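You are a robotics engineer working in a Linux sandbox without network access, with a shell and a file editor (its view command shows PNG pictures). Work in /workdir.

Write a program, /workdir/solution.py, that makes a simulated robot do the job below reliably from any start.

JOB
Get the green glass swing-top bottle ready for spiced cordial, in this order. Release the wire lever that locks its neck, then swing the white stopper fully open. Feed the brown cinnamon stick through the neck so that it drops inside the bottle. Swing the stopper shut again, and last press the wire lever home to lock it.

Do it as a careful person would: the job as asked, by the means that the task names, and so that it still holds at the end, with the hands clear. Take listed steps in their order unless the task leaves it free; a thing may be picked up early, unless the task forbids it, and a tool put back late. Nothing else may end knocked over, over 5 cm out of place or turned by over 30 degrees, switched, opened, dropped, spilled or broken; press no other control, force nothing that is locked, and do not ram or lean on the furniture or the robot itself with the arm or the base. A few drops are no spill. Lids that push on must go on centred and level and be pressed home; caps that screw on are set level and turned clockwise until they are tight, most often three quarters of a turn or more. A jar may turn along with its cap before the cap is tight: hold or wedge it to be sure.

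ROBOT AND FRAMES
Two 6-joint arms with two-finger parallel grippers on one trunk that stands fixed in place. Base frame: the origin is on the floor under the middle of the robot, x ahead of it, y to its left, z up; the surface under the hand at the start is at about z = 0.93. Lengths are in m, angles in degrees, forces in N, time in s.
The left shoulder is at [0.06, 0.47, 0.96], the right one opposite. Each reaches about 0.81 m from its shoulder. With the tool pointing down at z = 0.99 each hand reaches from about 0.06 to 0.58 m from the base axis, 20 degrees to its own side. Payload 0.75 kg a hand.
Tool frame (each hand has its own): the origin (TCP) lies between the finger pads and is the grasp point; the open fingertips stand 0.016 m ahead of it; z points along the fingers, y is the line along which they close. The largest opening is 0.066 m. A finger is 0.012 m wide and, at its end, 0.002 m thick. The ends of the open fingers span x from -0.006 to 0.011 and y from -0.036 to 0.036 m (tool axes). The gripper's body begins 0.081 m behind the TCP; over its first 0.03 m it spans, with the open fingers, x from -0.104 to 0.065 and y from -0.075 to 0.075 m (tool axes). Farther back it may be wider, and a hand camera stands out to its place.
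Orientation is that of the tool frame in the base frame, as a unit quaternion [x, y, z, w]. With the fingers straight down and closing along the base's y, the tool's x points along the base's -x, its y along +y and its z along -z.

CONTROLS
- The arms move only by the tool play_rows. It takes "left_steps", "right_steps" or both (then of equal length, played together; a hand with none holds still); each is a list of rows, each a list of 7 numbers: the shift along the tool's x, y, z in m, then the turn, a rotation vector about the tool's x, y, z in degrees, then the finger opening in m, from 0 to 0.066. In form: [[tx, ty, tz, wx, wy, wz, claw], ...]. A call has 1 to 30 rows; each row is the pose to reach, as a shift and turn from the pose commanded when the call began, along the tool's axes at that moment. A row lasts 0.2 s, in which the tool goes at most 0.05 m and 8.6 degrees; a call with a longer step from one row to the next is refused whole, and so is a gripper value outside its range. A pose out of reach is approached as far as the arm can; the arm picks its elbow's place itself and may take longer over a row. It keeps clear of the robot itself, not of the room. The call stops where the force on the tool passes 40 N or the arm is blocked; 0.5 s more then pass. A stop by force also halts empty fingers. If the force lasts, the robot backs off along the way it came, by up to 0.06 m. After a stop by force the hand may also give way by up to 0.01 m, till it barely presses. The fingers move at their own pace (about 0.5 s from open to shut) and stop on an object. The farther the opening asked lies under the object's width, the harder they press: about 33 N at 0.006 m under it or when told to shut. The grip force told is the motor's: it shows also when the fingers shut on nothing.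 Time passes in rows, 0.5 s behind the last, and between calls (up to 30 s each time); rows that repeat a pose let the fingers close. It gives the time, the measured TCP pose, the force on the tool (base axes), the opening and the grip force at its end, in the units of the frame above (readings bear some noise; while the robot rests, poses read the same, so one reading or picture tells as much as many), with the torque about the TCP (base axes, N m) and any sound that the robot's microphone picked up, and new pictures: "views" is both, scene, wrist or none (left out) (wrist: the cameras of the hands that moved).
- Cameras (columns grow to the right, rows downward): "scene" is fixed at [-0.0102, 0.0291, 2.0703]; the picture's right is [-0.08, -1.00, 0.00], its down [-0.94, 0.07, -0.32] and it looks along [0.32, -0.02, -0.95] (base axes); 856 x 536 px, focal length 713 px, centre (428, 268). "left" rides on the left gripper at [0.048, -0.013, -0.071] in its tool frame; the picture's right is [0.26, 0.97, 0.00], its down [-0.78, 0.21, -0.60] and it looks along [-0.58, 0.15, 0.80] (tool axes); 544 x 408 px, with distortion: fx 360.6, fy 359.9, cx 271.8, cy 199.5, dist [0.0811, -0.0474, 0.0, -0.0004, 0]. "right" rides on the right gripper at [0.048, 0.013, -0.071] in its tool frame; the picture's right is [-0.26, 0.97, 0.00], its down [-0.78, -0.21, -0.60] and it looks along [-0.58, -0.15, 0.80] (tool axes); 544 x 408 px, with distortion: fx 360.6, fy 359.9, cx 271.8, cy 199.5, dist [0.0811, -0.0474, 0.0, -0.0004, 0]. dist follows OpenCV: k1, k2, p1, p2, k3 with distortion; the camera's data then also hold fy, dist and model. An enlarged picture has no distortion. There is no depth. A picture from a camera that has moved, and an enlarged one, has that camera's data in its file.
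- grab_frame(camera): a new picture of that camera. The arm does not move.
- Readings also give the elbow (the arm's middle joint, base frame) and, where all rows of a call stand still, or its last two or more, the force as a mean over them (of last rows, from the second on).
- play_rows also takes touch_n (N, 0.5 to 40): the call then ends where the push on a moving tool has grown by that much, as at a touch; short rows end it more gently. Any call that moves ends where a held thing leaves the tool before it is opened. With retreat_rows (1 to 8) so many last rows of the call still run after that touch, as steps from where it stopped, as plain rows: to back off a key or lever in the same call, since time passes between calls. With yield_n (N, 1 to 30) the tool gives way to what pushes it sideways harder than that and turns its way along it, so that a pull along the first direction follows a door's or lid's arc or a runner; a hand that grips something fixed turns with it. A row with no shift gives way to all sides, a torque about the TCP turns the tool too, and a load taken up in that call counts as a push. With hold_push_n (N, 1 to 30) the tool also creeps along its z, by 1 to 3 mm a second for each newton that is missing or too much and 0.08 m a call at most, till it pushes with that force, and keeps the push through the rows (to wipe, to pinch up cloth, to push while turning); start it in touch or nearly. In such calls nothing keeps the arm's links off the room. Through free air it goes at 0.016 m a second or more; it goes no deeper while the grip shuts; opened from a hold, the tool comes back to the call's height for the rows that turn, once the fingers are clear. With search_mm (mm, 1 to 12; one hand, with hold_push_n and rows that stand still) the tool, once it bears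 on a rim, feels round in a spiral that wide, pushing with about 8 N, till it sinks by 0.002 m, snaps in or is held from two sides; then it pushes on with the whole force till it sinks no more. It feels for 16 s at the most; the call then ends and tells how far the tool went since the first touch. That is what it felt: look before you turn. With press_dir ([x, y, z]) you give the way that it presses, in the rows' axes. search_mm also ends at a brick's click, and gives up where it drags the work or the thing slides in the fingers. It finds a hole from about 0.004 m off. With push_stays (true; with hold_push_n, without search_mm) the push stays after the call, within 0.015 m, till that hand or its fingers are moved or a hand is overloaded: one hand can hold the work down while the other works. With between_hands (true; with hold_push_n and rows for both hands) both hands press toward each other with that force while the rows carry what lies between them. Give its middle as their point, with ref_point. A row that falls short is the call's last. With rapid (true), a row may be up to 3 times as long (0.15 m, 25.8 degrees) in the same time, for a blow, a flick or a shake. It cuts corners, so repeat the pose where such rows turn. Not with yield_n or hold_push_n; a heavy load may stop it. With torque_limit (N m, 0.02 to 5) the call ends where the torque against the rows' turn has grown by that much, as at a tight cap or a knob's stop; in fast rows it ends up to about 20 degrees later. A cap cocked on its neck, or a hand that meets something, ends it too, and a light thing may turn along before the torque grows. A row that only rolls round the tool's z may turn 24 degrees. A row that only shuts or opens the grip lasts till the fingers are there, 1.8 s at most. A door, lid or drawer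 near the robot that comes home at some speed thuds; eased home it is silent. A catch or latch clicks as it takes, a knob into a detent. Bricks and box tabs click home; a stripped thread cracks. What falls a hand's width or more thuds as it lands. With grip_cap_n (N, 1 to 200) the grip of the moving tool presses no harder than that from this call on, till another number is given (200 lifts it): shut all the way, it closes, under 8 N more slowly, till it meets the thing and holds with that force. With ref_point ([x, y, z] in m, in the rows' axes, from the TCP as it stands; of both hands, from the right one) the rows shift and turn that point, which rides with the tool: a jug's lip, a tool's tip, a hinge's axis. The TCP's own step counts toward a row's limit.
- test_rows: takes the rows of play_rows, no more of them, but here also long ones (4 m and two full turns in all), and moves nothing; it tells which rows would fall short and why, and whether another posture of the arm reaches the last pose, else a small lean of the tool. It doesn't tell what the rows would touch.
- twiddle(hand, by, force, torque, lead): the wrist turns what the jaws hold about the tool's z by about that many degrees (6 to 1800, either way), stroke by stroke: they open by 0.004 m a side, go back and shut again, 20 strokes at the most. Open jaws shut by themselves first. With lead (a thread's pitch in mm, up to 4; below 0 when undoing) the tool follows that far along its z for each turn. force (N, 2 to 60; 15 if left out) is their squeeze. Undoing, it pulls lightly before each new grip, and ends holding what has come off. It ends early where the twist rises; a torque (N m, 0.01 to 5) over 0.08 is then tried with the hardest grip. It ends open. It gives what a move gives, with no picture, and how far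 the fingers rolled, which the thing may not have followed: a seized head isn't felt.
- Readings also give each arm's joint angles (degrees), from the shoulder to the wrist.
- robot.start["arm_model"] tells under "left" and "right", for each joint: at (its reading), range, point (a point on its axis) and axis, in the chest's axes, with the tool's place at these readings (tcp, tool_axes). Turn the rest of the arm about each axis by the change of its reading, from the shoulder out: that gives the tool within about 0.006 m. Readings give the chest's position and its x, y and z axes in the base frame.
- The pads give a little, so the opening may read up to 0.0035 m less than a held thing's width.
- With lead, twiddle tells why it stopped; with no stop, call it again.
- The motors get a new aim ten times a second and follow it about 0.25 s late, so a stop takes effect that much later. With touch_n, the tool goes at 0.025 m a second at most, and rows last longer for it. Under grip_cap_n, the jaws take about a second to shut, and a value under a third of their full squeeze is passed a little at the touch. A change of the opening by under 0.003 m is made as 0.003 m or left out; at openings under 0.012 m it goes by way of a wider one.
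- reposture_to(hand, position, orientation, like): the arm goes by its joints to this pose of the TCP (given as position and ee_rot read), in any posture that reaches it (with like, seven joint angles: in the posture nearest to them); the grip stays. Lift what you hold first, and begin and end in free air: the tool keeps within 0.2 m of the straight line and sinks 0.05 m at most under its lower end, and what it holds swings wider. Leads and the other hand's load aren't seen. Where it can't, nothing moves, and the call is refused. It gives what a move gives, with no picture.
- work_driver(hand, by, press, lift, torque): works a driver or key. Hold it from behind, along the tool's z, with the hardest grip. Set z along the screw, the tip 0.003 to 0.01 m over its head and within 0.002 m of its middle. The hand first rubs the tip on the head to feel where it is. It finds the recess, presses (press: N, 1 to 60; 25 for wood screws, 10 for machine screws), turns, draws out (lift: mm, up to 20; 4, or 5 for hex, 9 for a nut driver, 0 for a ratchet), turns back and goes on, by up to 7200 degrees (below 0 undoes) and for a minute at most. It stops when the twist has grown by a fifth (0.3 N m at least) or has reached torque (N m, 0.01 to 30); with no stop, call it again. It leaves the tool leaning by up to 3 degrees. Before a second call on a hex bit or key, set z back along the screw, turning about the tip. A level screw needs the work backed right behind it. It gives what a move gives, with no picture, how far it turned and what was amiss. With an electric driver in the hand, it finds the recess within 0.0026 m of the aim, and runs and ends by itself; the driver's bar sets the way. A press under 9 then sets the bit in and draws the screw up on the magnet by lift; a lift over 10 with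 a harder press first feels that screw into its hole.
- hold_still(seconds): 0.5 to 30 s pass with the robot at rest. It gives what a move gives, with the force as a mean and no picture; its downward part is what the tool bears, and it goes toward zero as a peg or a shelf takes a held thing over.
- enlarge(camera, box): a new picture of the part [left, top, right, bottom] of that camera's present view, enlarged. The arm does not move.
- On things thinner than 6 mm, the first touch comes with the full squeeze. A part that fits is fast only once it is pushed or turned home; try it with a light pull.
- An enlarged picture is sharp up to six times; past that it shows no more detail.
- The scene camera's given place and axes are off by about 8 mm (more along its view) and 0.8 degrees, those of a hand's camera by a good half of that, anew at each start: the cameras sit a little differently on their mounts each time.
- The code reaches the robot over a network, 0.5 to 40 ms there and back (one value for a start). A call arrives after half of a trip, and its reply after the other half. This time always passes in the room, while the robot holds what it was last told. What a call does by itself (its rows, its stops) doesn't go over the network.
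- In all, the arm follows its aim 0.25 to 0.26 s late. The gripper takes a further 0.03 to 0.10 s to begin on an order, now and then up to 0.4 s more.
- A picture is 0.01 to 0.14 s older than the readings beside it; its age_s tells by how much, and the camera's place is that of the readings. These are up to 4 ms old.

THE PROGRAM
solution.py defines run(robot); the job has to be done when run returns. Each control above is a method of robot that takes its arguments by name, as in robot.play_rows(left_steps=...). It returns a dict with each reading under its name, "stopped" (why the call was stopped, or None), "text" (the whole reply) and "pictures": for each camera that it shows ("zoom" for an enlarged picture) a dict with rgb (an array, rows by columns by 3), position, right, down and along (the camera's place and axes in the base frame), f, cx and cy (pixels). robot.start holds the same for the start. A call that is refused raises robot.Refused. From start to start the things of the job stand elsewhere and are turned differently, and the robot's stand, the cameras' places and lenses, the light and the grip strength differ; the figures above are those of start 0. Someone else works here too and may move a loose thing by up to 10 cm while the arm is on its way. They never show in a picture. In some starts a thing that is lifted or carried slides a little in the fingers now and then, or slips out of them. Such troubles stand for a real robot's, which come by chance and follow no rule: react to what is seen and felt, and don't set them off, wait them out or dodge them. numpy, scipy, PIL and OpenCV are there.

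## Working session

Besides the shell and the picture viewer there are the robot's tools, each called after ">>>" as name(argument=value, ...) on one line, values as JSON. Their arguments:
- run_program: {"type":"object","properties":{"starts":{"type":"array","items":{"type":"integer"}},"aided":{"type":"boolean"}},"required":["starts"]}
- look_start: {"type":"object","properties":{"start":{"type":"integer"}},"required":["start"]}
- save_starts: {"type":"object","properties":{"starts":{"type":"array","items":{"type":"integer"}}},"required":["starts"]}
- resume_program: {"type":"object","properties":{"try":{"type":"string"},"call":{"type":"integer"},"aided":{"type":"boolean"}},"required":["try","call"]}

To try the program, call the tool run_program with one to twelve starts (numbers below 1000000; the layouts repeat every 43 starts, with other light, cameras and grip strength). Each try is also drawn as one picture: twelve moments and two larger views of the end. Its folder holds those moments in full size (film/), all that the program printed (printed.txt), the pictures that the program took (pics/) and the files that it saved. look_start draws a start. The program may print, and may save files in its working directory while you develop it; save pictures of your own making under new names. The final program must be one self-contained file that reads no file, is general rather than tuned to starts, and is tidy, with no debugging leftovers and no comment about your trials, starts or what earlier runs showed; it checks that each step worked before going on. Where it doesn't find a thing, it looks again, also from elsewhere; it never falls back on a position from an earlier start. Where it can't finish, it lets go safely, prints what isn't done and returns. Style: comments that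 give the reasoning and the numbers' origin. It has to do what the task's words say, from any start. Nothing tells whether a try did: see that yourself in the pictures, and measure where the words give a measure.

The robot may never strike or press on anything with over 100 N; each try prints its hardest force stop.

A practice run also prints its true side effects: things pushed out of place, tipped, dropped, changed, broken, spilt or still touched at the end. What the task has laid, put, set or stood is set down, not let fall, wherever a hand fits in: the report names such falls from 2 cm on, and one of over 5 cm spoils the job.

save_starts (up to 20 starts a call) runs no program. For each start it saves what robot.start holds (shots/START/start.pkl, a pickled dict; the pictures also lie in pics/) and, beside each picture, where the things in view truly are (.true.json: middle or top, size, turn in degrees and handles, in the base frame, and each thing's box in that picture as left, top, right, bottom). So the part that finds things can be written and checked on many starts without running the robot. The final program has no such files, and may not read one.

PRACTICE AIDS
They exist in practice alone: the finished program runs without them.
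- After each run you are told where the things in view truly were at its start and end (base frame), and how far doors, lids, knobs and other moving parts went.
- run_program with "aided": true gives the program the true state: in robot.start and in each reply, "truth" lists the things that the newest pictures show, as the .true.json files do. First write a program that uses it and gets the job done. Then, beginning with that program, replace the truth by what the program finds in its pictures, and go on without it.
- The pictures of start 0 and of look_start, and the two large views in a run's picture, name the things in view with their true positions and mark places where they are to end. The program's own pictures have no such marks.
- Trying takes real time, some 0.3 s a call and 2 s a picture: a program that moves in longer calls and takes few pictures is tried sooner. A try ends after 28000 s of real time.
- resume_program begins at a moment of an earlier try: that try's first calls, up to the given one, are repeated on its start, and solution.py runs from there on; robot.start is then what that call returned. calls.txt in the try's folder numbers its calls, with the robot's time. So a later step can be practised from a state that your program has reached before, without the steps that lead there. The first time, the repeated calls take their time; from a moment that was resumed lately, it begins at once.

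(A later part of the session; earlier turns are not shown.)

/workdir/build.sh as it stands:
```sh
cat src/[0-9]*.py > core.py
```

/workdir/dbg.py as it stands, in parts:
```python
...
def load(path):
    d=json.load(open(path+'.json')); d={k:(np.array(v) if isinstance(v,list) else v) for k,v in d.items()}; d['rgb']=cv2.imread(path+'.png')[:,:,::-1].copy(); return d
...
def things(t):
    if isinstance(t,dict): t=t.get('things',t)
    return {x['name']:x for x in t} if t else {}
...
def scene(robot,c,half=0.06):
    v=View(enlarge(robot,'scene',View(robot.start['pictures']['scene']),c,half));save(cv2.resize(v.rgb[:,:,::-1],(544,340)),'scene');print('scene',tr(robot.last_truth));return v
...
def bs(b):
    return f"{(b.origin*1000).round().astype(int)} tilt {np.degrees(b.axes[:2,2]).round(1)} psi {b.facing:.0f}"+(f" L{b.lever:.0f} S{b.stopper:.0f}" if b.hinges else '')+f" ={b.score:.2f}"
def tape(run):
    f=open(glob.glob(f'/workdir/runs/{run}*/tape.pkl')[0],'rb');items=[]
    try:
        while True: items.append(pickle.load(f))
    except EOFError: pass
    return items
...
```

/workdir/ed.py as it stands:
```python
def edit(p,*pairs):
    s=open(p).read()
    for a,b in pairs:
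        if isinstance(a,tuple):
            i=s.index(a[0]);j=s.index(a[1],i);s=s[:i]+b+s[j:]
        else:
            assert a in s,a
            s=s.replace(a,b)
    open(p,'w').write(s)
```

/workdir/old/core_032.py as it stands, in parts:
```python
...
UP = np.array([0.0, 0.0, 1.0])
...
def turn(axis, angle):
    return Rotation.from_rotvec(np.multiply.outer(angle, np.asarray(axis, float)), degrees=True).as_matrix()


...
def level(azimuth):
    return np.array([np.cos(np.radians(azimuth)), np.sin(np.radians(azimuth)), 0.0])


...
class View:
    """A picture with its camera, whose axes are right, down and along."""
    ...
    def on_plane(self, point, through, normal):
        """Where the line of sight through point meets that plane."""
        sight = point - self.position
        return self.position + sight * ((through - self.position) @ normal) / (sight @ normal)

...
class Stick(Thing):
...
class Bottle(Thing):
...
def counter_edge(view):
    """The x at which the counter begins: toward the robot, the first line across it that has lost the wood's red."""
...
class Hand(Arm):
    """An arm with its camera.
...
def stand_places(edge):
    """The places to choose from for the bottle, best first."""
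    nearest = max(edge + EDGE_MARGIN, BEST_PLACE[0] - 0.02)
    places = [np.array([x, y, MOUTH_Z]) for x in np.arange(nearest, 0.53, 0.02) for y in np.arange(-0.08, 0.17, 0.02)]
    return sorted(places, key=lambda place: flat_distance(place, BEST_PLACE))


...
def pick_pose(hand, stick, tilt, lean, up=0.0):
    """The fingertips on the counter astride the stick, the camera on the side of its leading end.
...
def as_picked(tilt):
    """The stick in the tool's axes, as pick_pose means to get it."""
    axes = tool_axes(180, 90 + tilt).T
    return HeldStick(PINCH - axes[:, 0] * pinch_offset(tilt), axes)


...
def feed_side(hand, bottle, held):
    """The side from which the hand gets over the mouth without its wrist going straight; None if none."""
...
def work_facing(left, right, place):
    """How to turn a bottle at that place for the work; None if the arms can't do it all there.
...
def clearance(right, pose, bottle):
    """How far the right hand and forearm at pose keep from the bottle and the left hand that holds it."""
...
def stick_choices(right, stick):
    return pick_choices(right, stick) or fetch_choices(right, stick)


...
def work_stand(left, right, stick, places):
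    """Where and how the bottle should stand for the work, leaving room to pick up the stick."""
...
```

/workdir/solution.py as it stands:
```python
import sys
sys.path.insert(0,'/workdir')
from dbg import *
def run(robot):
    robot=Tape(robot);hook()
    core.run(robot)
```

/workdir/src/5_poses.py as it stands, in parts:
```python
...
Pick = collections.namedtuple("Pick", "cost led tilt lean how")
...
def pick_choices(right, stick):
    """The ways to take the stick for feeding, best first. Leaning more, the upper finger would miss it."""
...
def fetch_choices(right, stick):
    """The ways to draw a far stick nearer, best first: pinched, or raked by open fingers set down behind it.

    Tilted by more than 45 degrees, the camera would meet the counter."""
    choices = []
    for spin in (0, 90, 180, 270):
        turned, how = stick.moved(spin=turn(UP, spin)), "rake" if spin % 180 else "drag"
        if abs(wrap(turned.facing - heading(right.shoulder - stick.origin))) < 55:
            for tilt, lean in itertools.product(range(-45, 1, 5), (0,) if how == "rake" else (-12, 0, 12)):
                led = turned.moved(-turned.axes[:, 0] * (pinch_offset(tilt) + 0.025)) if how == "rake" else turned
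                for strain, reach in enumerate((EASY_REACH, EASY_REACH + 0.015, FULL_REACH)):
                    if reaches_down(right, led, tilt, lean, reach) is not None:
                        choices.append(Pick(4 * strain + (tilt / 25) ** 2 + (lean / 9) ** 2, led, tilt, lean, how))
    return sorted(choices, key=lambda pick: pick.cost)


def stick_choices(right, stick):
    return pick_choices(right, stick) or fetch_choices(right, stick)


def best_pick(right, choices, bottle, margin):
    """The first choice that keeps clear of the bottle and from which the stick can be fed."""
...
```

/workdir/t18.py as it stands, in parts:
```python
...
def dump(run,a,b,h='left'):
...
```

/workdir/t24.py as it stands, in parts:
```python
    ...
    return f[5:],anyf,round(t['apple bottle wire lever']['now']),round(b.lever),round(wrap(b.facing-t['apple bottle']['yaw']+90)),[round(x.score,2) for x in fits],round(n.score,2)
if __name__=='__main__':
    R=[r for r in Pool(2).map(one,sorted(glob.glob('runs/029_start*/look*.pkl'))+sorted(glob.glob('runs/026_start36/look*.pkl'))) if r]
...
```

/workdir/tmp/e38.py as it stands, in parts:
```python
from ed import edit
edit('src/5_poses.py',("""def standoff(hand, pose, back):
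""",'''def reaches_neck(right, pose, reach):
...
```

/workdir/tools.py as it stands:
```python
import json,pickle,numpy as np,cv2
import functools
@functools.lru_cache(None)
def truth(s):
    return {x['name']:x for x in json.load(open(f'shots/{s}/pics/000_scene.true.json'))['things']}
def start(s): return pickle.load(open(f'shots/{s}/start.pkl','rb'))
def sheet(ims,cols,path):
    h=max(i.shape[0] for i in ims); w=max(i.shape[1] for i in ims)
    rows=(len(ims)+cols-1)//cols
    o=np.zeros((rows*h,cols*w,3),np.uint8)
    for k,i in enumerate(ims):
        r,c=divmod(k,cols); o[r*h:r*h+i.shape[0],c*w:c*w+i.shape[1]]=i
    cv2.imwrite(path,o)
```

>>> run_program(starts=[112,1005,1006,145,155,146,143,166], aided=true)

```text
start 112: the program ran to its end; ended at 503 s after 313 calls; force stops 0; side effects: none; picture: runs/034_start112/film.png
truly, at the start (base frame, m): apple bottle wire lever middle [0.611, 0.172, 1.107], turned to -0.0 degrees (shut 0.0, open 60.0); apple bottle stopper middle [0.619, 0.157, 1.142], turned to -0.0 degrees (shut 0.0, open 130.0); cinnamon stick middle [0.503, -0.039, 0.934], turned -135.0 degrees; apple bottle middle [0.619, 0.158, 1.032], turned -150.0 degrees; coffee mill crank middle [0.71, -0.456, 1.119], turned to -0.0 degrees (shut 0.0, open 360.0); pistachio middle [0.653, 0.535, 0.942], turned -120.0 degrees; pistachio middle [0.653, 0.559, 0.942], turned -100.0 degrees; pistachio middle [0.663, 0.547, 0.941], turned -86.0 degrees; pistachio middle [0.669, 0.524, 0.942], turned -68.0 degrees; pistachio middle [0.676, 0.534, 0.941], turned -33.0 degrees; coffee canister middle [0.68, -0.57, 0.97], turned -90.0 degrees; pistachio middle [0.667, 0.577, 0.942], turned 174.0 degrees; grey bowl middle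 [0.685, 0.547, 0.962], turned 0.0 degrees; pistachio middle [0.674, 0.566, 0.941], turned -148.0 degrees; pistachio middle [0.684, 0.519, 0.942], turned 30.0 degrees; pistachio middle [0.686, 0.547, 0.941], turned 92.0 degrees
truly, at the end (base frame, m): apple bottle wire lever middle [0.614, 0.169, 1.107], turned to -0.0 degrees (shut 0.0, open 60.0); apple bottle stopper middle [0.624, 0.155, 1.142], turned to -0.0 degrees (shut 0.0, open 130.0); cinnamon stick middle [0.624, 0.157, 0.962], turned 129.0 degrees; apple bottle middle [0.623, 0.156, 1.032], turned -147.0 degrees; coffee mill crank middle [0.71, -0.456, 1.119], turned to -0.0 degrees (shut 0.0, open 360.0); pistachio middle [0.653, 0.535, 0.942], turned -120.0 degrees; pistachio middle [0.653, 0.559, 0.942], turned -100.0 degrees; pistachio middle [0.663, 0.547, 0.941], turned -86.0 degrees; pistachio middle [0.669, 0.524, 0.942], turned -68.0 degrees; coffee canister middle [0.68, -0.57, 0.97], turned -90.0 degrees; pistachio middle [0.676, 0.534, 0.941], turned -33.0 degrees; pistachio middle [0.667, 0.577, 0.942], turned 174.0 degrees; grey bowl middle [0.685, 0.547, 0.962], turned 0.0 degrees; pistachio middle [0.674, 0.566, 0.941], turned -148.0 degrees; pistachio middle [0.684, 0.519, 0.942], turned 30.0 degrees; pistachio middle [0.686, 0.547, 0.941], turned 92.0 degrees
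truly, parts that move: apple bottle wire lever turns from 0 (shut) to 60 (open) degrees: -0 at the start, -0 to 60 on the way, -0 at the end; apple bottle stopper turns from 0 (shut) to 130 (open) degrees: -0 at the start, -0 to 130 on the way, -0 at the end; coffee mill crank turns from 0 (shut) to 360 (open) degrees: -0 at the start, -0 to -0 on the way, -0 at the end; drawer unit top drawer slides from 0 (shut) to 400 (open) mm: 0 at the start, 0 to 0 on the way, 0 at the end; baking cabinet top drawer slides from 0 (shut) to 400 (open) mm: 0 at the start, 0 to 0 on the way, 0 at the end; drawer unit third drawer slides from 0 (shut) to 400 (open) mm: 0 at the start, 0 to 0 on the way, 0 at the end
Done.

start 1005: the program ran to its end; ended at 483 s after 295 calls; force stops 0; side effects: none; picture: runs/034_start1005/film.png
truly, at the start (base frame, m): apple bottle wire lever middle [0.369, 0.012, 1.107], turned to -0.0 degrees (shut 0.0, open 60.0); apple bottle stopper middle [0.385, 0.006, 1.142], turned to -0.0 degrees (shut 0.0, open 130.0); cinnamon stick middle [0.451, -0.047, 0.934], turned 0.0 degrees; apple bottle middle [0.384, 0.006, 1.032], turned -112.0 degrees; pistachio middle [0.653, 0.485, 0.942], turned -120.0 degrees; pistachio middle [0.653, 0.509, 0.942], turned -100.0 degrees; pistachio middle [0.663, 0.497, 0.941], turned -86.0 degrees; pistachio middle [0.669, 0.474, 0.942], turned -68.0 degrees; pistachio middle [0.667, 0.527, 0.942], turned 174.0 degrees; pistachio middle [0.676, 0.484, 0.941], turned -33.0 degrees; pistachio middle [0.674, 0.516, 0.941], turned -148.0 degrees; grey bowl middle [0.685, 0.497, 0.962], turned 0.0 degrees; pistachio middle [0.684, 0.469, 0.942], turned 30.0 degrees; pistachio middle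 [0.686, 0.497, 0.941], turned 92.0 degrees; pistachio middle [0.685, 0.531, 0.943], turned 116.0 degrees; grounds cup middle [0.686, -0.45, 0.967], turned -90.0 degrees
truly, at the end (base frame, m): apple bottle wire lever middle [0.367, 0.011, 1.107], turned to -0.0 degrees (shut 0.0, open 60.0); apple bottle stopper middle [0.383, 0.004, 1.142], turned to -0.0 degrees (shut 0.0, open 130.0); cinnamon stick middle [0.384, 0.004, 0.969], turned -2.0 degrees; apple bottle middle [0.383, 0.005, 1.032], turned -113.0 degrees; coffee mill crank middle [0.71, -0.506, 1.119], turned to -0.0 degrees (shut 0.0, open 360.0); pistachio middle [0.653, 0.485, 0.942], turned -120.0 degrees; pistachio middle [0.653, 0.509, 0.942], turned -100.0 degrees; pistachio middle [0.663, 0.497, 0.941], turned -86.0 degrees; pistachio middle [0.669, 0.474, 0.942], turned -68.0 degrees; pistachio middle [0.667, 0.527, 0.942], turned 174.0 degrees; pistachio middle [0.676, 0.484, 0.941], turned -33.0 degrees; pistachio middle [0.674, 0.516, 0.941], turned -148.0 degrees; grey bowl middle [0.685, 0.497, 0.962], turned 0.0 degrees; pistachio middle [0.684, 0.469, 0.942], turned 30.0 degrees; pistachio middle [0.686, 0.497, 0.941], turned 92.0 degrees; pistachio middle [0.685, 0.531, 0.943], turned 116.0 degrees
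truly, parts that move: apple bottle wire lever turns from 0 (shut) to 60 (open) degrees: -0 at the start, -0 to 60 on the way, -0 at the end; apple bottle stopper turns from 0 (shut) to 130 (open) degrees: -0 at the start, -0 to 130 on the way, -0 at the end; drawer unit top drawer slides from 0 (shut) to 400 (open) mm: 0 at the start, 0 to 0 on the way, 0 at the end; coffee mill crank turns from 0 (shut) to 360 (open) degrees: -0 at the start, -0 to -0 on the way, -0 at the end; baking cabinet top drawer slides from 0 (shut) to 400 (open) mm: 0 at the start, 0 to 0 on the way, 0 at the end; drawer unit third drawer slides from 0 (shut) to 400 (open) mm: 0 at the start, 0 to 0 on the way, 0 at the end
Done.

start 1006: the program ran to its end; ended at 375 s after 233 calls; force stops 0; side effects: none; picture: runs/034_start1006/film.png
truly, at the start (base frame, m): apple bottle wire lever middle [0.641, 0.132, 1.107], turned to -0.0 degrees (shut 0.0, open 60.0); apple bottle stopper middle [0.624, 0.127, 1.142], turned to -0.0 degrees (shut 0.0, open 130.0); cinnamon stick middle [0.476, -0.239, 0.934], turned -39.0 degrees; apple bottle middle [0.625, 0.127, 1.032], turned 108.0 degrees; pistachio middle [0.653, 0.485, 0.942], turned -120.0 degrees; pistachio middle [0.653, 0.509, 0.942], turned -100.0 degrees; pistachio middle [0.663, 0.497, 0.941], turned -86.0 degrees; pistachio middle [0.669, 0.474, 0.942], turned -68.0 degrees; pistachio middle [0.667, 0.527, 0.942], turned 174.0 degrees; pistachio middle [0.676, 0.484, 0.941], turned -33.0 degrees; pistachio middle [0.674, 0.516, 0.941], turned -148.0 degrees; grey bowl middle [0.685, 0.497, 0.962], turned 0.0 degrees; pistachio middle [0.684, 0.469, 0.942], turned 30.0 degrees; pistachio middle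 [0.686, 0.497, 0.941], turned 92.0 degrees; pistachio middle [0.685, 0.531, 0.943], turned 116.0 degrees; grounds cup middle [0.686, -0.45, 0.967], turned -90.0 degrees
truly, at the end (base frame, m): apple bottle wire lever middle [0.648, 0.136, 1.107], turned to -0.0 degrees (shut 0.0, open 60.0); apple bottle stopper middle [0.631, 0.131, 1.142], turned to -0.0 degrees (shut 0.0, open 130.0); cinnamon stick middle [0.636, 0.142, 0.969], turned 64.0 degrees; apple bottle middle [0.632, 0.131, 1.032], turned 107.0 degrees; pistachio middle [0.653, 0.485, 0.942], turned -120.0 degrees; pistachio middle [0.653, 0.509, 0.942], turned -100.0 degrees; pistachio middle [0.663, 0.497, 0.941], turned -86.0 degrees; pistachio middle [0.669, 0.474, 0.942], turned -68.0 degrees; pistachio middle [0.667, 0.527, 0.942], turned 174.0 degrees; pistachio middle [0.676, 0.484, 0.941], turned -33.0 degrees; pistachio middle [0.674, 0.516, 0.941], turned -148.0 degrees; grey bowl middle [0.685, 0.497, 0.962], turned 0.0 degrees; pistachio middle [0.684, 0.469, 0.942], turned 30.0 degrees; pistachio middle [0.686, 0.497, 0.941], turned 92.0 degrees; pistachio middle [0.685, 0.531, 0.943], turned 116.0 degrees; grounds cup middle [0.686, -0.45, 0.967], turned -90.0 degrees
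truly, parts that move: apple bottle wire lever turns from 0 (shut) to 60 (open) degrees: -0 at the start, -0 to 60 on the way, -0 at the end; apple bottle stopper turns from 0 (shut) to 130 (open) degrees: -0 at the start, -0 to 130 on the way, -0 at the end; drawer unit top drawer slides from 0 (shut) to 400 (open) mm: 0 at the start, 0 to 0 on the way, 0 at the end; coffee mill crank turns from 0 (shut) to 360 (open) degrees: -0 at the start, -0 to -0 on the way, -0 at the end; baking cabinet top drawer slides from 0 (shut) to 400 (open) mm: 0 at the start, 0 to 0 on the way, 0 at the end
Done.

start 145: the program ran to its end; ended at 2 s after 2 calls; force stops 0; side effects: none; picture: runs/034_start145/film.png
truly, at the start (base frame, m): apple bottle wire lever middle [0.369, 0.012, 1.107], turned to -0.0 degrees (shut 0.0, open 60.0); apple bottle stopper middle [0.385, 0.006, 1.142], turned to -0.0 degrees (shut 0.0, open 130.0); cinnamon stick middle [0.451, -0.047, 0.934], turned 0.0 degrees; apple bottle middle [0.384, 0.006, 1.032], turned -112.0 degrees; pistachio middle [0.653, 0.485, 0.942], turned -120.0 degrees; pistachio middle [0.653, 0.509, 0.942], turned -100.0 degrees; pistachio middle [0.663, 0.497, 0.941], turned -86.0 degrees; pistachio middle [0.669, 0.474, 0.942], turned -68.0 degrees; pistachio middle [0.667, 0.527, 0.942], turned 174.0 degrees; pistachio middle [0.676, 0.484, 0.941], turned -33.0 degrees; pistachio middle [0.674, 0.516, 0.941], turned -148.0 degrees; grey bowl middle [0.685, 0.497, 0.962], turned 0.0 degrees; pistachio middle [0.684, 0.469, 0.942], turned 30.0 degrees; pistachio middle [0.686, 0.497, 0.941], turned 92.0 degrees; pistachio middle [0.685, 0.531, 0.943], turned 116.0 degrees; grounds cup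 middle [0.686, -0.45, 0.967], turned -90.0 degrees
truly, at the end (base frame, m): apple bottle wire lever middle [0.369, 0.012, 1.107], turned to -0.0 degrees (shut 0.0, open 60.0); apple bottle stopper middle [0.385, 0.006, 1.142], turned to -0.0 degrees (shut 0.0, open 130.0); cinnamon stick middle [0.451, -0.047, 0.934], turned 0.0 degrees; apple bottle middle [0.384, 0.006, 1.032], turned -112.0 degrees; pistachio middle [0.653, 0.485, 0.942], turned -120.0 degrees; pistachio middle [0.653, 0.509, 0.942], turned -100.0 degrees; pistachio middle [0.663, 0.497, 0.941], turned -86.0 degrees; pistachio middle [0.669, 0.474, 0.942], turned -68.0 degrees; pistachio middle [0.667, 0.527, 0.942], turned 174.0 degrees; pistachio middle [0.676, 0.484, 0.941], turned -33.0 degrees; pistachio middle [0.674, 0.516, 0.941], turned -148.0 degrees; grey bowl middle [0.685, 0.497, 0.962], turned 0.0 degrees; pistachio middle [0.684, 0.469, 0.942], turned 30.0 degrees; pistachio middle [0.686, 0.497, 0.941], turned 92.0 degrees; pistachio middle [0.685, 0.531, 0.943], turned 116.0 degrees; grounds cup middle [0.686, -0.45, 0.967], turned -90.0 degrees
truly, parts that move: apple bottle wire lever turns from 0 (shut) to 60 (open) degrees: -0 at the start, -0 to -0 on the way, -0 at the end; apple bottle stopper turns from 0 (shut) to 130 (open) degrees: -0 at the start, -0 to -0 on the way, -0 at the end
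Could not release the wire lever: the stick lies where the right hand cannot get at it.
Could not release the wire lever: the stick lies where the right hand cannot get at it.
Could not release the wire lever: the stick lies where the right hand cannot get at it.
Could not release the wire lever: the stick lies where the right hand cannot get at it.
Could not release the wire lever: the stick lies where the right hand cannot get at it.
Could not release the wire lever: the stick lies where the right hand cannot get at it.
Not done: release the wire lever; swing the stopper open; drop the cinnamon stick into the bottle; swing the stopper shut; press the wire lever home; put the bottle back.

start 155: the program ran to its end; ended at 567 s after 352 calls; force stops 0; side effects: none; picture: runs/034_start155/film.png
truly, at the start (base frame, m): apple bottle wire lever middle [0.611, 0.172, 1.107], turned to -0.0 degrees (shut 0.0, open 60.0); apple bottle stopper middle [0.619, 0.157, 1.142], turned to -0.0 degrees (shut 0.0, open 130.0); cinnamon stick middle [0.503, -0.039, 0.934], turned -135.0 degrees; apple bottle middle [0.619, 0.158, 1.032], turned -150.0 degrees; coffee mill crank middle [0.71, -0.456, 1.119], turned to -0.0 degrees (shut 0.0, open 360.0); pistachio middle [0.653, 0.535, 0.942], turned -120.0 degrees; pistachio middle [0.653, 0.559, 0.942], turned -100.0 degrees; pistachio middle [0.663, 0.547, 0.941], turned -86.0 degrees; pistachio middle [0.669, 0.524, 0.942], turned -68.0 degrees; pistachio middle [0.676, 0.534, 0.941], turned -33.0 degrees; coffee canister middle [0.68, -0.57, 0.97], turned -90.0 degrees; pistachio middle [0.667, 0.577, 0.942], turned 174.0 degrees; grey bowl middle [0.685, 0.547, 0.962], turned 0.0 degrees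; pistachio middle [0.674, 0.566, 0.941], turned -148.0 degrees; pistachio middle [0.684, 0.519, 0.942], turned 30.0 degrees; pistachio middle [0.686, 0.547, 0.941], turned 92.0 degrees
truly, at the end (base frame, m): apple bottle wire lever middle [0.618, 0.172, 1.107], turned to -0.0 degrees (shut 0.0, open 60.0); apple bottle stopper middle [0.626, 0.157, 1.142], turned to -0.0 degrees (shut 0.0, open 130.0); cinnamon stick middle [0.623, 0.145, 0.968], turned 9.0 degrees; apple bottle middle [0.626, 0.157, 1.032], turned -149.0 degrees; coffee mill crank middle [0.71, -0.456, 1.119], turned to -0.0 degrees (shut 0.0, open 360.0); pistachio middle [0.653, 0.535, 0.942], turned -120.0 degrees; pistachio middle [0.653, 0.559, 0.942], turned -100.0 degrees; pistachio middle [0.663, 0.547, 0.941], turned -86.0 degrees; pistachio middle [0.669, 0.524, 0.942], turned -68.0 degrees; pistachio middle [0.676, 0.534, 0.941], turned -33.0 degrees; pistachio middle [0.667, 0.577, 0.942], turned 174.0 degrees; coffee canister middle [0.68, -0.57, 0.97], turned -90.0 degrees; grey bowl middle [0.685, 0.547, 0.962], turned 0.0 degrees; pistachio middle [0.674, 0.566, 0.941], turned -148.0 degrees; pistachio middle [0.684, 0.519, 0.942], turned 30.0 degrees; pistachio middle [0.686, 0.547, 0.941], turned 92.0 degrees
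truly, parts that move: apple bottle wire lever turns from 0 (shut) to 60 (open) degrees: -0 at the start, -0 to 60 on the way, -0 at the end; apple bottle stopper turns from 0 (shut) to 130 (open) degrees: -0 at the start, -0 to 130 on the way, -0 at the end; coffee mill crank turns from 0 (shut) to 360 (open) degrees: -0 at the start, -0 to -0 on the way, -0 at the end; drawer unit top drawer slides from 0 (shut) to 400 (open) mm: 0 at the start, 0 to 0 on the way, 0 at the end; baking cabinet top drawer slides from 0 (shut) to 400 (open) mm: 0 at the start, 0 to 0 on the way, 0 at the end; drawer unit third drawer slides from 0 (shut) to 400 (open) mm: 0 at the start, 0 to 0 on the way, 0 at the end
Done.

start 146: the program ran to its end; ended at 404 s after 254 calls; force stops 0; side effects: none; picture: runs/034_start146/film.png
truly, at the start (base frame, m): apple bottle wire lever middle [0.641, 0.132, 1.107], turned to -0.0 degrees (shut 0.0, open 60.0); apple bottle stopper middle [0.624, 0.127, 1.142], turned to -0.0 degrees (shut 0.0, open 130.0); cinnamon stick middle [0.476, -0.239, 0.934], turned -39.0 degrees; apple bottle middle [0.625, 0.127, 1.032], turned 108.0 degrees; pistachio middle [0.653, 0.485, 0.942], turned -120.0 degrees; pistachio middle [0.653, 0.509, 0.942], turned -100.0 degrees; pistachio middle [0.663, 0.497, 0.941], turned -86.0 degrees; pistachio middle [0.669, 0.474, 0.942], turned -68.0 degrees; pistachio middle [0.667, 0.527, 0.942], turned 174.0 degrees; pistachio middle [0.676, 0.484, 0.941], turned -33.0 degrees; pistachio middle [0.674, 0.516, 0.941], turned -148.0 degrees; grey bowl middle [0.685, 0.497, 0.962], turned 0.0 degrees; pistachio middle [0.684, 0.469, 0.942], turned 30.0 degrees; pistachio middle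 [0.686, 0.497, 0.941], turned 92.0 degrees; pistachio middle [0.685, 0.531, 0.943], turned 116.0 degrees; grounds cup middle [0.686, -0.45, 0.967], turned -90.0 degrees
truly, at the end (base frame, m): apple bottle wire lever middle [0.647, 0.136, 1.107], turned to -0.0 degrees (shut 0.0, open 60.0); apple bottle stopper middle [0.631, 0.132, 1.142], turned to -0.0 degrees (shut 0.0, open 130.0); cinnamon stick middle [0.638, 0.144, 0.969], turned 67.0 degrees; apple bottle middle [0.632, 0.132, 1.032], turned 105.0 degrees; pistachio middle [0.653, 0.485, 0.942], turned -120.0 degrees; pistachio middle [0.653, 0.509, 0.942], turned -100.0 degrees; pistachio middle [0.663, 0.497, 0.941], turned -86.0 degrees; pistachio middle [0.669, 0.474, 0.942], turned -68.0 degrees; pistachio middle [0.667, 0.527, 0.942], turned 174.0 degrees; pistachio middle [0.676, 0.484, 0.941], turned -33.0 degrees; pistachio middle [0.674, 0.516, 0.941], turned -148.0 degrees; grey bowl middle [0.685, 0.497, 0.962], turned 0.0 degrees; pistachio middle [0.684, 0.469, 0.942], turned 30.0 degrees; pistachio middle [0.686, 0.497, 0.941], turned 92.0 degrees; pistachio middle [0.685, 0.531, 0.943], turned 116.0 degrees; grounds cup middle [0.686, -0.45, 0.967], turned -90.0 degrees
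truly, parts that move: apple bottle wire lever turns from 0 (shut) to 60 (open) degrees: -0 at the start, -0 to 60 on the way, -0 at the end; apple bottle stopper turns from 0 (shut) to 130 (open) degrees: -0 at the start, -0 to 130 on the way, -0 at the end; drawer unit top drawer slides from 0 (shut) to 400 (open) mm: 0 at the start, 0 to 0 on the way, 0 at the end; coffee mill crank turns from 0 (shut) to 360 (open) degrees: -0 at the start, -0 to -0 on the way, -0 at the end; baking cabinet top drawer slides from 0 (shut) to 400 (open) mm: 0 at the start, 0 to 0 on the way, 0 at the end
Done.

start 143: the program ran to its end; ended at 361 s after 221 calls; force stops 0; side effects: none; picture: runs/034_start143/film.png
truly, at the start (base frame, m): apple bottle wire lever middle [0.556, 0.042, 1.107], turned to -0.0 degrees (shut 0.0, open 60.0); apple bottle stopper middle [0.54, 0.049, 1.142], turned to -0.0 degrees (shut 0.0, open 130.0); cinnamon stick middle [0.342, -0.082, 0.934], turned 40.0 degrees; apple bottle middle [0.541, 0.049, 1.032], turned 64.0 degrees; coffee mill crank middle [0.61, -0.456, 1.119], turned to -0.0 degrees (shut 0.0, open 360.0); pistachio middle [0.553, 0.535, 0.942], turned -120.0 degrees; pistachio middle [0.553, 0.559, 0.942], turned -100.0 degrees; pistachio middle [0.569, 0.524, 0.942], turned -68.0 degrees; pistachio middle [0.563, 0.547, 0.941], turned -86.0 degrees; coffee canister middle [0.58, -0.57, 0.97], turned -90.0 degrees; pistachio middle [0.576, 0.534, 0.941], turned -33.0 degrees; grey bowl middle [0.585, 0.547, 0.962], turned 0.0 degrees; pistachio middle [0.567, 0.577, 0.942], turned 174.0 degrees; pistachio middle [0.584, 0.519, 0.942], turned 30.0 degrees; pistachio middle [0.574, 0.566,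 0.941], turned -148.0 degrees; coffee mill middle [0.61, -0.4, 1.011], turned -90.0 degrees
truly, at the end (base frame, m): apple bottle wire lever middle [0.559, 0.041, 1.107], turned to -0.0 degrees (shut 0.0, open 60.0); apple bottle stopper middle [0.543, 0.048, 1.142], turned to -0.0 degrees (shut 0.0, open 130.0); cinnamon stick middle [0.544, 0.044, 0.961], turned 95.0 degrees; apple bottle middle [0.544, 0.047, 1.032], turned 66.0 degrees; coffee mill crank middle [0.61, -0.456, 1.119], turned to -0.0 degrees (shut 0.0, open 360.0); pistachio middle [0.553, 0.535, 0.942], turned -120.0 degrees; pistachio middle [0.553, 0.559, 0.942], turned -100.0 degrees; pistachio middle [0.569, 0.524, 0.942], turned -68.0 degrees; pistachio middle [0.563, 0.547, 0.941], turned -86.0 degrees; coffee canister middle [0.58, -0.57, 0.97], turned -90.0 degrees; pistachio middle [0.576, 0.534, 0.941], turned -33.0 degrees; grey bowl middle [0.585, 0.547, 0.962], turned 0.0 degrees; pistachio middle [0.567, 0.577, 0.942], turned 174.0 degrees; pistachio middle [0.584, 0.519, 0.942], turned 30.0 degrees; pistachio middle [0.574, 0.566, 0.941], turned -148.0 degrees; coffee mill middle [0.61, -0.4, 1.011], turned -90.0 degrees
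truly, parts that move: apple bottle wire lever turns from 0 (shut) to 60 (open) degrees: -0 at the start, -0 to 60 on the way, -0 at the end; apple bottle stopper turns from 0 (shut) to 130 (open) degrees: -0 at the start, -0 to 130 on the way, -0 at the end; coffee mill crank turns from 0 (shut) to 360 (open) degrees: -0 at the start, -0 to -0 on the way, -0 at the end; mug wall cupboard flap turns from 0 (shut) to 85 (open) degrees: 0 at the start, 0 to 0 on the way, 0 at the end; baking cabinet top drawer slides from 0 (shut) to 400 (open) mm: 0 at the start, 0 to 0 on the way, 0 at the end; drawer unit top drawer slides from 0 (shut) to 400 (open) mm: 0 at the start, 0 to 0 on the way, 0 at the end
Done.

start 166: the program ran to its end; ended at 516 s after 324 calls; force stops 0; side effects: none; picture: runs/034_start166/film.png
truly, at the start (base frame, m): apple bottle wire lever middle [0.485, 0.077, 1.107], turned to -0.0 degrees (shut 0.0, open 60.0); apple bottle stopper middle [0.499, 0.067, 1.142], turned to -0.0 degrees (shut 0.0, open 130.0); cinnamon stick middle [0.637, -0.277, 0.934], turned 121.0 degrees; apple bottle middle [0.498, 0.067, 1.032], turned -128.0 degrees
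truly, at the end (base frame, m): apple bottle wire lever middle [0.481, 0.074, 1.107], turned to -0.0 degrees (shut 0.0, open 60.0); apple bottle stopper middle [0.495, 0.063, 1.142], turned to -0.0 degrees (shut 0.0, open 130.0); cinnamon stick middle [0.494, 0.076, 0.968], turned -5.0 degrees; apple bottle middle [0.494, 0.064, 1.032], turned -129.0 degrees
truly, parts that move: apple bottle wire lever turns from 0 (shut) to 60 (open) degrees: -0 at the start, -0 to 60 on the way, -0 at the end; apple bottle stopper turns from 0 (shut) to 130 (open) degrees: -0 at the start, -0 to 130 on the way, -0 at the end; drawer unit top drawer slides from 0 (shut) to 400 (open) mm: 0 at the start, 0 to 0 on the way, 0 at the end; baking cabinet top drawer slides from 0 (shut) to 400 (open) mm: 0 at the start, 0 to 0 on the way, 0 at the end
Could not drop the cinnamon stick into the bottle: the stick was not seen where it should be.
Done.
```

```bash
cd /workdir; cp old/core_032.py solution.py; cat runs/034_start145/log.txt | head -8 | cut -c1-170; cat > tmp/t9.py <<'E'
from dbg import *
import importlib.util
s=importlib.util.spec_from_file_location('o','old/core_032.py');o=importlib.util.module_from_spec(s);s.loader.exec_module(o)
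T=tape('034_start145')
class R: start=T[0]
r=Hand(R,'right');l=Hand(R,'left')
sc=View(T[0]['pictures']['scene']);edge=counter_edge(sc);print('edge',edge,r.shoulder,l.shoulder)
view,guess,extra,t,n=pickle.load(open('runs/034_start145/look01.pkl','rb'))
stick=Stick(view.on_plane(n.origin,guess.origin,UP),turn(UP,n.facing));print(bs(stick))
ch=stick_choices(r,stick);print([(round(p.cost,1),round(p.led.facing),p.tilt,p.lean,p.how) for p in ch])
for place in stand_places(edge):
    f=work_facing(l,r,place)
    if f is None: continue
    b=Bottle(place,turn(UP,f))
    c=[min(clearance(r,pick_pose(r,*p[1:4],up),b) for up in (0,0.07)) for p in ch]
    fs=[feed_side(r,b,as_picked(p.tilt)) for p in ch]
    k=int(np.argmax([x if s else -1 for x,s in zip(c,fs)]))
    if max(c)>0: print(place[:2],round(f),'best',round(max(c),3),'feedable',round(c[k],3),fs[k],ch[k][2:])
try: print(bs(o.work_stand(l,r,stick,stand_places(edge))))
except Exception as e: print('old',e)
E
PYTHONPATH=.:$PYTHONPATH python tmp/t9.py; ls shots | wc -l; ls shots | tr '\n' ' '
```

```text
#0 release_lever
#0 find_stick
#2 v1 d [-1  1 -2] [461 -35 932] tilt [1.6 0.2] psi 90 =0.65 |  [451 -47 934] y-90 t0
#2 TROUBLE release_lever the stick lies where the right hand cannot get at it
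#2 clear_right
#2 release_bottle
#2 release_lever
#2 TROUBLE release_lever the stick lies where the right hand cannot get at it
edge 0.3600000000000001 [ 0.0599 -0.47    0.9599] [0.0599 0.47   0.9599]
[461 -35 934] tilt [0. 0.] psi 90 =0.00
[(np.float64(2.8), -90, -12, 12, 'lift'), (np.float64(5.7), 90, 18, -12, 'lift')]
[0.425 0.06 ] -32 best 0.007 feedable 0.007 125.0 (18, -12, 'lift')
[0.445 0.06 ] -37 best 0.005 feedable 0.005 125.0 (18, -12, 'lift')
[0.425 0.08 ] -35 best 0.026 feedable 0.026 125.0 (18, -12, 'lift')
[0.445 0.08 ] -40 best 0.024 feedable 0.024 125.0 (18, -12, 'lift')
[0.465 0.06 ] -42 best 0.004 feedable 0.004 125.0 (18, -12, 'lift')
old the stick lies where the right hand cannot get at it
60
0 1 10 11 12 13 14 15 16 17 18 19 2 20 21 22 23 24 25 26 27 28 29 3 30 31 32 33 34 35 36 37 38 39 4 40 41 42 43 44 45 46 47 48 49 5 50 51 52 53 54 55 56 57 58 59 6 7 8 9 
```

```bash
cd /workdir; cat src/3_search.py; ls runs/034_start145/pics
```

```text
# ---------------------------------------------------------------- searching the counter

# The counter as far as the hands get over it, as a grid, and the offsets within a patch of that grid.
PLAN_STEP = 2 * MM
PLAN = np.stack(np.meshgrid(np.arange(0.22, 0.80, PLAN_STEP), np.arange(-0.55, 0.42, PLAN_STEP), indexing="ij"), -1)
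OFFSETS = (np.stack(np.indices((51, 51)), -1) - 25) * PLAN_STEP


def plan_view(view, z):
    """The picture laid flat on the level z, and where that level shows in it at all."""
    points = np.dstack([PLAN, np.full(PLAN.shape[:2], z)])
    uv = view.project(points)
    return look_up(blur(view.rgb, 0.6), uv), view.shows(uv) & ((points - view.position) @ view.axes[:, 2] > 0.03)


def patch_mean(image, mask):
    return cv2.filter2D(image, -1, (mask / mask.sum()).astype(np.float32), borderType=cv2.BORDER_REPLICATE)


def peaks(score, count):
    """The grid's best places that have any merit, 3 cm apart at least."""
    score, found = score.copy(), []
    while len(found) < count and score.max() > 0:
        found.append(np.unravel_index(score.argmax(), score.shape))
        score[flat_distance(PLAN, PLAN[found[-1]]) < 0.03] = -np.inf
    return found


def counter_edge(view):
    """The x at which the counter begins: toward the robot, the first line across it that has lost the wood's red."""
    rgb, seen = plan_view(view, COUNTER_Z)
    x, y = PLAN[:, 0, 0], PLAN[0, :, 1]
    red = np.ma.median(np.ma.array(redness(rgb), mask=~seen | (np.abs(y) > 0.2)), 1).filled(0.0)
    # The grain varies it by 0.03; the drawer fronts and the floor are less red by 0.1 and more.
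    wood = np.median(red[np.abs(x - 0.47) < 0.03])
    return x[(red < wood - 0.06) & (x < 0.44)].max(initial=x[0])


def bottle_candidates(view):
    """Places where an even white spot of the cap's size is lighter than what lies round it."""
    rgb, seen = plan_view(view, MOUTH_Z + 10 * MM)
    white = np.log(rgb.min(2) + 20)
    radius, angle = flat_distance(OFFSETS, 0), np.arctan2(OFFSETS[..., 1], OFFSETS[..., 0])
    sectors = [np.cos(angle - a) > 0.75 for a in np.arange(6) * np.pi / 3]
    inner = np.sort([patch_mean(white, s & (radius < 9 * MM)) for s in sectors], 0)
    outer = np.sort([patch_mean(white, s & (radius > 15 * MM) & (radius < 21 * MM)) for s in sectors], 0)
    # The hands, the floor and the clutter have white spots too, but not with bare wood all round them.
    wood = patch_mean(np.clip(redness(rgb) / 0.08, 0, 1), (radius > 35 * MM) & (radius < 50 * MM))
    score = (inner[0] - outer[3:].mean(0)) * (0.2 + wood)
    return [np.r_[PLAN[k], MOUTH_Z] for k in peaks(np.where(seen, score, 0), 6)]


def stick_candidates(view):
    """Places and headings where a bar of the stick's size is redder than both its sides and its ends."""
    rgb, seen = plan_view(view, COUNTER_Z + STICK_HALF[2])
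    red, headings, maps = redness(rgb), np.arange(0, 180, 7.5), []
    for azimuth in headings:
        u, v = OFFSETS @ level(azimuth)[:2] / MM, OFFSETS @ level(azimuth + 90)[:2] / MM
        bar = np.min([patch_mean(red, (abs(v) < 3.5) & (abs(u - mid) < 11)) for mid in (-21, 0, 21)], 0)
        sides = np.sort([patch_mean(red, (abs(v - mid) < 2.5) & (abs(u) < 33)) for mid in (-12, 12)], 0)
        ends = np.max([patch_mean(red, (abs(v) < 4) & (abs(u - mid) < 3)) for mid in (-44, 44)], 0)
        # Both sides are the same wood, unlike those of a reddish edge in the clutter.
        maps.append((bar - np.maximum(sides[1], (sides[1] + ends) / 2)) * np.clip(sides[0] / 0.1, 0.3, 1))
    best = headings[np.argmax(maps, 0)]
    return [Stick(np.r_[PLAN[k], COUNTER_Z + STICK_HALF[2]], turn(UP, best[k]))
            for k in peaks(np.where(seen, np.max(maps, 0), 0), 4)]


000_left.json
000_left.png
000_right.json
000_right.png
000_scene.json
000_scene.png
001_scene.json
001_scene.png
002_zoom.json
002_zoom.png
```

View /workdir/runs/034_start145/pics/000_scene.png

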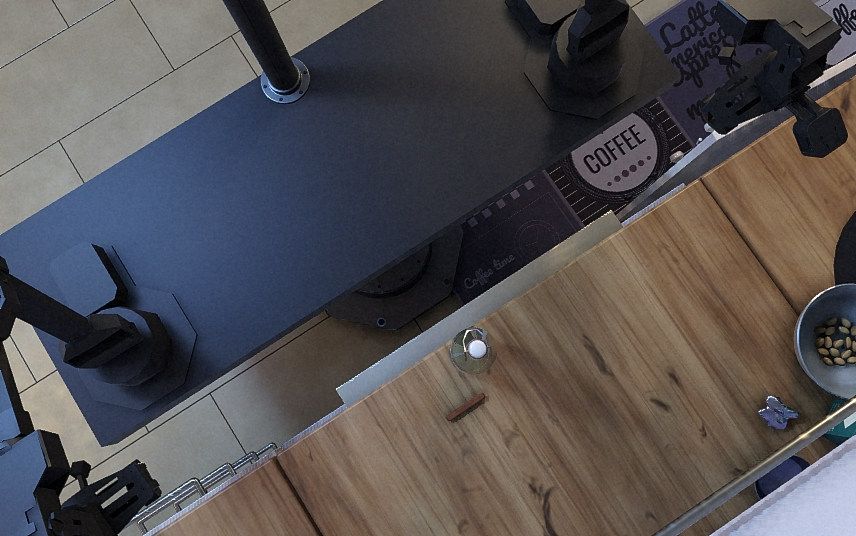

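```bash
cd /workdir; cat > tmp/t10.py <<'E'
from dbg import *
L=[]
for s in range(43):
    st=pickle.load(open(f'shots/{s}/start.pkl','rb'))
    t=things(json.load(open(glob.glob(f'shots/{s}/pics/*scene.true.json')[0])))
    e=counter_edge(View(st['pictures']['scene']))
    b=t.get('apple bottle');k=t.get('cinnamon stick')
    L.append((s,e,b and b['centre'][:2],k and k['centre'][:2],k and k['yaw']))
    print(s,round(e,3),b and b['centre'][:2],k and k['centre'][:2],k and round(k['yaw']))
pickle.dump(L,open('tmp/layouts.pkl','wb'))
E
PYTHONPATH=.:$PYTHONPATH python tmp/t10.py; grep -h "cinnamon stick" /dev/null; for f in $(grep -l "stick was not seen where" runs/0[23]*/printed.txt); do d=$(dirname $f); [ -f $d/log.txt ] && echo $d $(grep -o "|  \[[-0-9 ]*934\] y[-0-9]*" $d/log.txt | uniq | tr -s ' ' | tr '\n' ' ' | cut -c1-150); done
```

```text
0 0.294 [0.353, -0.032] [0.425, -0.225] 40
1 0.282 [0.456, 0.004] [0.587, -0.15] -18
2 0.286 [0.524, 0.045] [0.508, -0.29] -115
3 0.406 [0.443, 0.006] [0.588, -0.197] 126
4 0.24 [0.441, 0.074] [0.29, -0.15] 169
5 0.296 [0.477, 0.023] [0.339, -0.175] 35
6 0.302 [0.525, 0.093] [0.428, -0.141] 99
7 0.278 [0.447, 0.037] [0.619, -0.159] -56
8 0.284 [0.356, 0.039] [0.349, -0.121] 3
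9 0.354 [0.493, 0.072] [0.502, -0.36] -170
10 0.344 [0.497, -0.004] [0.565, -0.178] -144
11 0.252 [0.439, 0.075] [0.363, -0.246] 171
12 0.296 [0.395, 0.108] [0.367, -0.173] 157
13 0.302 [0.53, 0.085] [0.511, -0.207] 165
14 0.268 [0.541, 0.049] [0.342, -0.082] 40
15 0.304 [0.42, 0.06] [0.523, -0.219] 108
16 0.346 [0.384, 0.006] [0.451, -0.047] 0
17 0.366 [0.625, 0.127] [0.476, -0.239] -39
18 0.35 [0.581, 0.136] [0.481, -0.104] 141
19 0.306 [0.428, -0.019] [0.373, -0.118] -49
20 0.298 [0.356, 0.086] [0.343, -0.163] -141
21 0.34 [0.45, 0.005] [0.427, -0.273] 149
22 0.29 [0.343, 0.081] [0.462, -0.067] -79
23 0.31 [0.372, 0.021] [0.459, -0.055] 146
24 0.36 [0.494, 0.043] [0.459, -0.124] -46
25 0.276 [0.454, 0.046] [0.424, -0.174] -140
26 0.334 [0.619, 0.158] [0.503, -0.039] -135
27 0.308 [0.497, 0.011] [0.443, -0.097] 127
28 0.284 [0.487, 0.077] [0.558, -0.228] 116
29 0.296 [0.388, -0.059] [0.378, -0.236] 145
30 0.344 [0.51, 0.124] [0.433, -0.23] 62
31 0.292 [0.372, -0.018] [0.574, -0.117] -179
32 0.3 [0.458, 0.027] [0.402, -0.078] 123
33 0.3 [0.384, 0.095] [0.404, -0.189] -79
34 0.3 [0.51, 0.086] [0.331, -0.269] 51
35 0.316 [0.49, 0.122] [0.332, -0.238] 68
36 0.294 [0.54, -0.048] [0.355, -0.072] 57
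37 0.404 [0.498, 0.067] [0.637, -0.277] 121
38 0.35 [0.433, 0.036] [0.443, -0.094] -31
39 0.3 [0.587, -0.058] [0.355, -0.185] 1
40 0.362 [0.489, 0.017] [0.453, -0.095] -20
41 0.354 [0.456, 0.035] [0.555, -0.167] 37
42 0.256 [0.502, 0.07] [0.382, -0.156] -33
runs/020_start7 | [ 619 -159 934] y-146 | [ 692 -182 934] y-145
runs/024_start18 | [ 481 -104 934] y51 | [ 440 -157 934] y51 | [ 427 -172 934] y51
runs/024_start37 | [ 637 -277 934] y31 | [ 641 -215 934] y27 | [ 552 -252 934] y26
runs/024_start42 | [ 382 -156 934] y-123 | [ 322 -148 934] y-123
runs/025_start27 | [443 -97 934] y37 | [472 -44 934] y37 | [482 -27 934] y37 | [ 420 -101 934] y36
runs/026_start5 | [ 339 -175 934] y-55
runs/026_start9 | [ 502 -360 934] y100 | [ 433 -328 934] y89
runs/029_start35 | [ 332 -238 934] y-22 | [ 417 -286 934] y-19
runs/030_start79 | [355 -72 934] y-33 | [402 -51 934] y-42
runs/031_start112 | [503 -39 934] y135 | [554 -55 934] y132 | [ 488 -109 934] y133
runs/031_start124 | [443 -94 934] y-121 | [ 383 -140 934] y-121
runs/033_start1008 | [ 373 -118 934] y-139 | [ 441 -121 934] y-139 | [ 447 -121 934] y-139
runs/034_start166 | [ 637 -277 934] y31 | [ 630 -337 934] y28 | [ 629 -344 934] y28 | [ 535 -369 934] y27
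```

```bash
cd /workdir; cat > tmp/e39.py <<'E'
from ed import edit
edit('src/5_poses.py',("""                        choices.append(Pick(4 * strain + (tilt / 25) ** 2 + (lean / 9) ** 2, led, tilt, lean, how))
""","""                        # The detour counts as much as an awkward pick, and so does each step of strain.
                        cost = 4 + 4 * strain + (tilt / 25) ** 2 + (lean / 9) ** 2
                        choices.append(Pick(cost, led, tilt, lean, how))
"""),("""    return pick_choices(right, stick) or fetch_choices(right, stick)
""","""    return pick_choices(right, stick) + fetch_choices(right, stick)
"""),("The ways to draw a far stick nearer, best first: pinched, or raked by open fingers set down behind it.","The ways to draw the stick nearer and off the bottle, best first: pinched, or raked by open fingers behind it."))
E
export PYTHONPATH=.:$PYTHONPATH; python tmp/e39.py; sh build.sh
cat > tmp/t11.py <<'E'
from dbg import *
import importlib.util,time,multiprocessing as mp
s=importlib.util.spec_from_file_location('o','old/core_032.py');o=importlib.util.module_from_spec(s);s.loader.exec_module(o)
T=tape('034_start145')
class R: start=T[0]
r=Hand(R,'right');l=Hand(R,'left')
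L=pickle.load(open('tmp/layouts.pkl','rb'))
def plan(m,stick,edge):
    try: st=m.work_stand(l,r,stick,m.stand_places(edge))
    except Exception as e: return None
    p=m.best_pick(r,m.stick_choices(r,stick),st,0.02)
    return (round(st.origin[0],2),round(st.origin[1],2),p.how[0],p.tilt)
def one(a):
    (s,e,b,k,yaw),seed,move=a
    g=np.random.default_rng(seed*100+s)
    err=g.normal(0,0.011,2);d=level(g.uniform(0,360))[:2]*g.uniform(0.05,0.1)*move
    p=np.array(k)+d;p[0]=max(p[0],e+0.03)
    stick=Stick(np.r_[p+err,0.934],turn(UP,yaw-90));t=time.time()
    new=plan(core,stick,e+err[0]);t=time.time()-t
    return s,move,p.round(2),plan(o,stick,e+err[0]),new,round(t,1)
if __name__=='__main__':
  with mp.Pool(2) as P: Rs=P.map(one,[(x,seed,m) for x in L for m,n in((0,3),(1,5)) for seed in range(n)])
  pickle.dump(Rs,open('tmp/mc.pkl','wb'))
  for m in (0,1):
    X=[x for x in Rs if x[1]==m];print('move',m,len(X),'old fail',sum(x[3] is None for x in X),'new fail',sum(x[4] is None for x in X),'time',max(x[5] for x in X),np.mean([x[5] for x in X]))
    for x in X:
        if x[3]!=x[4] or x[4] is None: print('  ',str(x).replace('np.float64','').replace('array',''))
E
OMP_NUM_THREADS=1 timeout 570 python tmp/t11.py
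```

```text
move 0 129 old fail 0 new fail 0 time 0.7 0.17906976744186048
move 1 215 old fail 7 new fail 6 time 0.9 0.18883720930232561
   (1, 1, ([ 0.65, -0.07]), None, None, 0.2)
   (8, 1, ([ 0.31, -0.04]), ((0.48), (0.02), 'l', 0), ((0.46), (0.04), 'l', 0), 0.4)
   (16, 1, ([0.4 , 0.02]), None, None, 0.6)
   (16, 1, ([ 0.52, -0.06]), ((0.4), (0.08), 'l', 18), ((0.38), (0.08), 'l', 18), 0.4)
   (16, 1, ([0.45, 0.03]), None, None, 0.5)
   (24, 1, ([ 0.45, -0.04]), None, ((0.5), (0.04), 'd', -35), 0.9)
   (27, 1, ([ 0.41, -0.01]), ((0.38), (0.12), 'l', -6), ((0.5), (0.04), 'l', 18), 0.7)
   (31, 1, ([ 0.61, -0.06]), None, None, 0.2)
   (36, 1, ([ 0.42, -0.  ]), None, None, 0.4)
   (40, 1, ([ 0.46, -0.02]), None, None, 0.5)
```

```bash
cd /workdir; cat > tmp/t12.py <<'E'
import sys;sys.path.insert(0,'tmp')
from t11 import *
import collections
if __name__=='__main__':
  print(plan(core,Stick(np.array([.461,-.035,.934]),turn(UP,90)),0.36))
  with mp.Pool(2) as P: Rs=P.map(one,[(x,seed,0) for x in L if x[0] in(16,23,26,22,24,40,38,18,27,3,37,31,36) for seed in range(10,50)])
  for s in sorted({x[0] for x in Rs}):
    X=[x for x in Rs if x[0]==s];print(s,'old fail',sum(x[3] is None for x in X),'new fail',sum(x[4] is None for x in X),collections.Counter(x[4] and x[4][2] for x in X),collections.Counter(x[4] and float(x[4][1]) for x in X))
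E
PYTHONPATH=.:$PYTHONPATH OMP_NUM_THREADS=1 timeout 570 python tmp/t12.py
```

```text
(np.float64(0.42), np.float64(0.08), 'l', 18)
3 old fail 0 new fail 0 Counter({'d': 36, 'l': 4}) Counter({0.02: 40})
16 old fail 1 new fail 0 Counter({'l': 40}) Counter({0.1: 35, 0.08: 5})
18 old fail 0 new fail 0 Counter({'l': 40}) Counter({0.08: 29, 0.06: 7, 0.1: 3, 0.04: 1})
22 old fail 0 new fail 0 Counter({'l': 40}) Counter({0.08: 21, 0.1: 15, 0.06: 3, 0.12: 1})
23 old fail 0 new fail 0 Counter({'l': 31, 'd': 9}) Counter({0.1: 19, 0.12: 18, 0.08: 3})
24 old fail 0 new fail 0 Counter({'l': 40}) Counter({0.08: 26, 0.06: 13, 0.04: 1})
26 old fail 0 new fail 0 Counter({'r': 40}) Counter({0.1: 28, 0.12: 11, 0.08: 1})
27 old fail 0 new fail 0 Counter({'l': 40}) Counter({0.06: 25, 0.08: 12, 0.04: 2, 0.1: 1})
31 old fail 0 new fail 0 Counter({'r': 38, 'd': 2}) Counter({0.06: 26, 0.08: 8, 0.04: 4, 0.02: 2})
36 old fail 0 new fail 0 Counter({'l': 40}) Counter({0.08: 27, 0.06: 12, 0.1: 1})
37 old fail 0 new fail 0 Counter({'d': 37, 'l': 3}) Counter({0.02: 40})
38 old fail 0 new fail 0 Counter({'l': 40}) Counter({0.1: 28, 0.08: 12})
40 old fail 0 new fail 0 Counter({'l': 40}) Counter({0.08: 24, 0.1: 16})
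```

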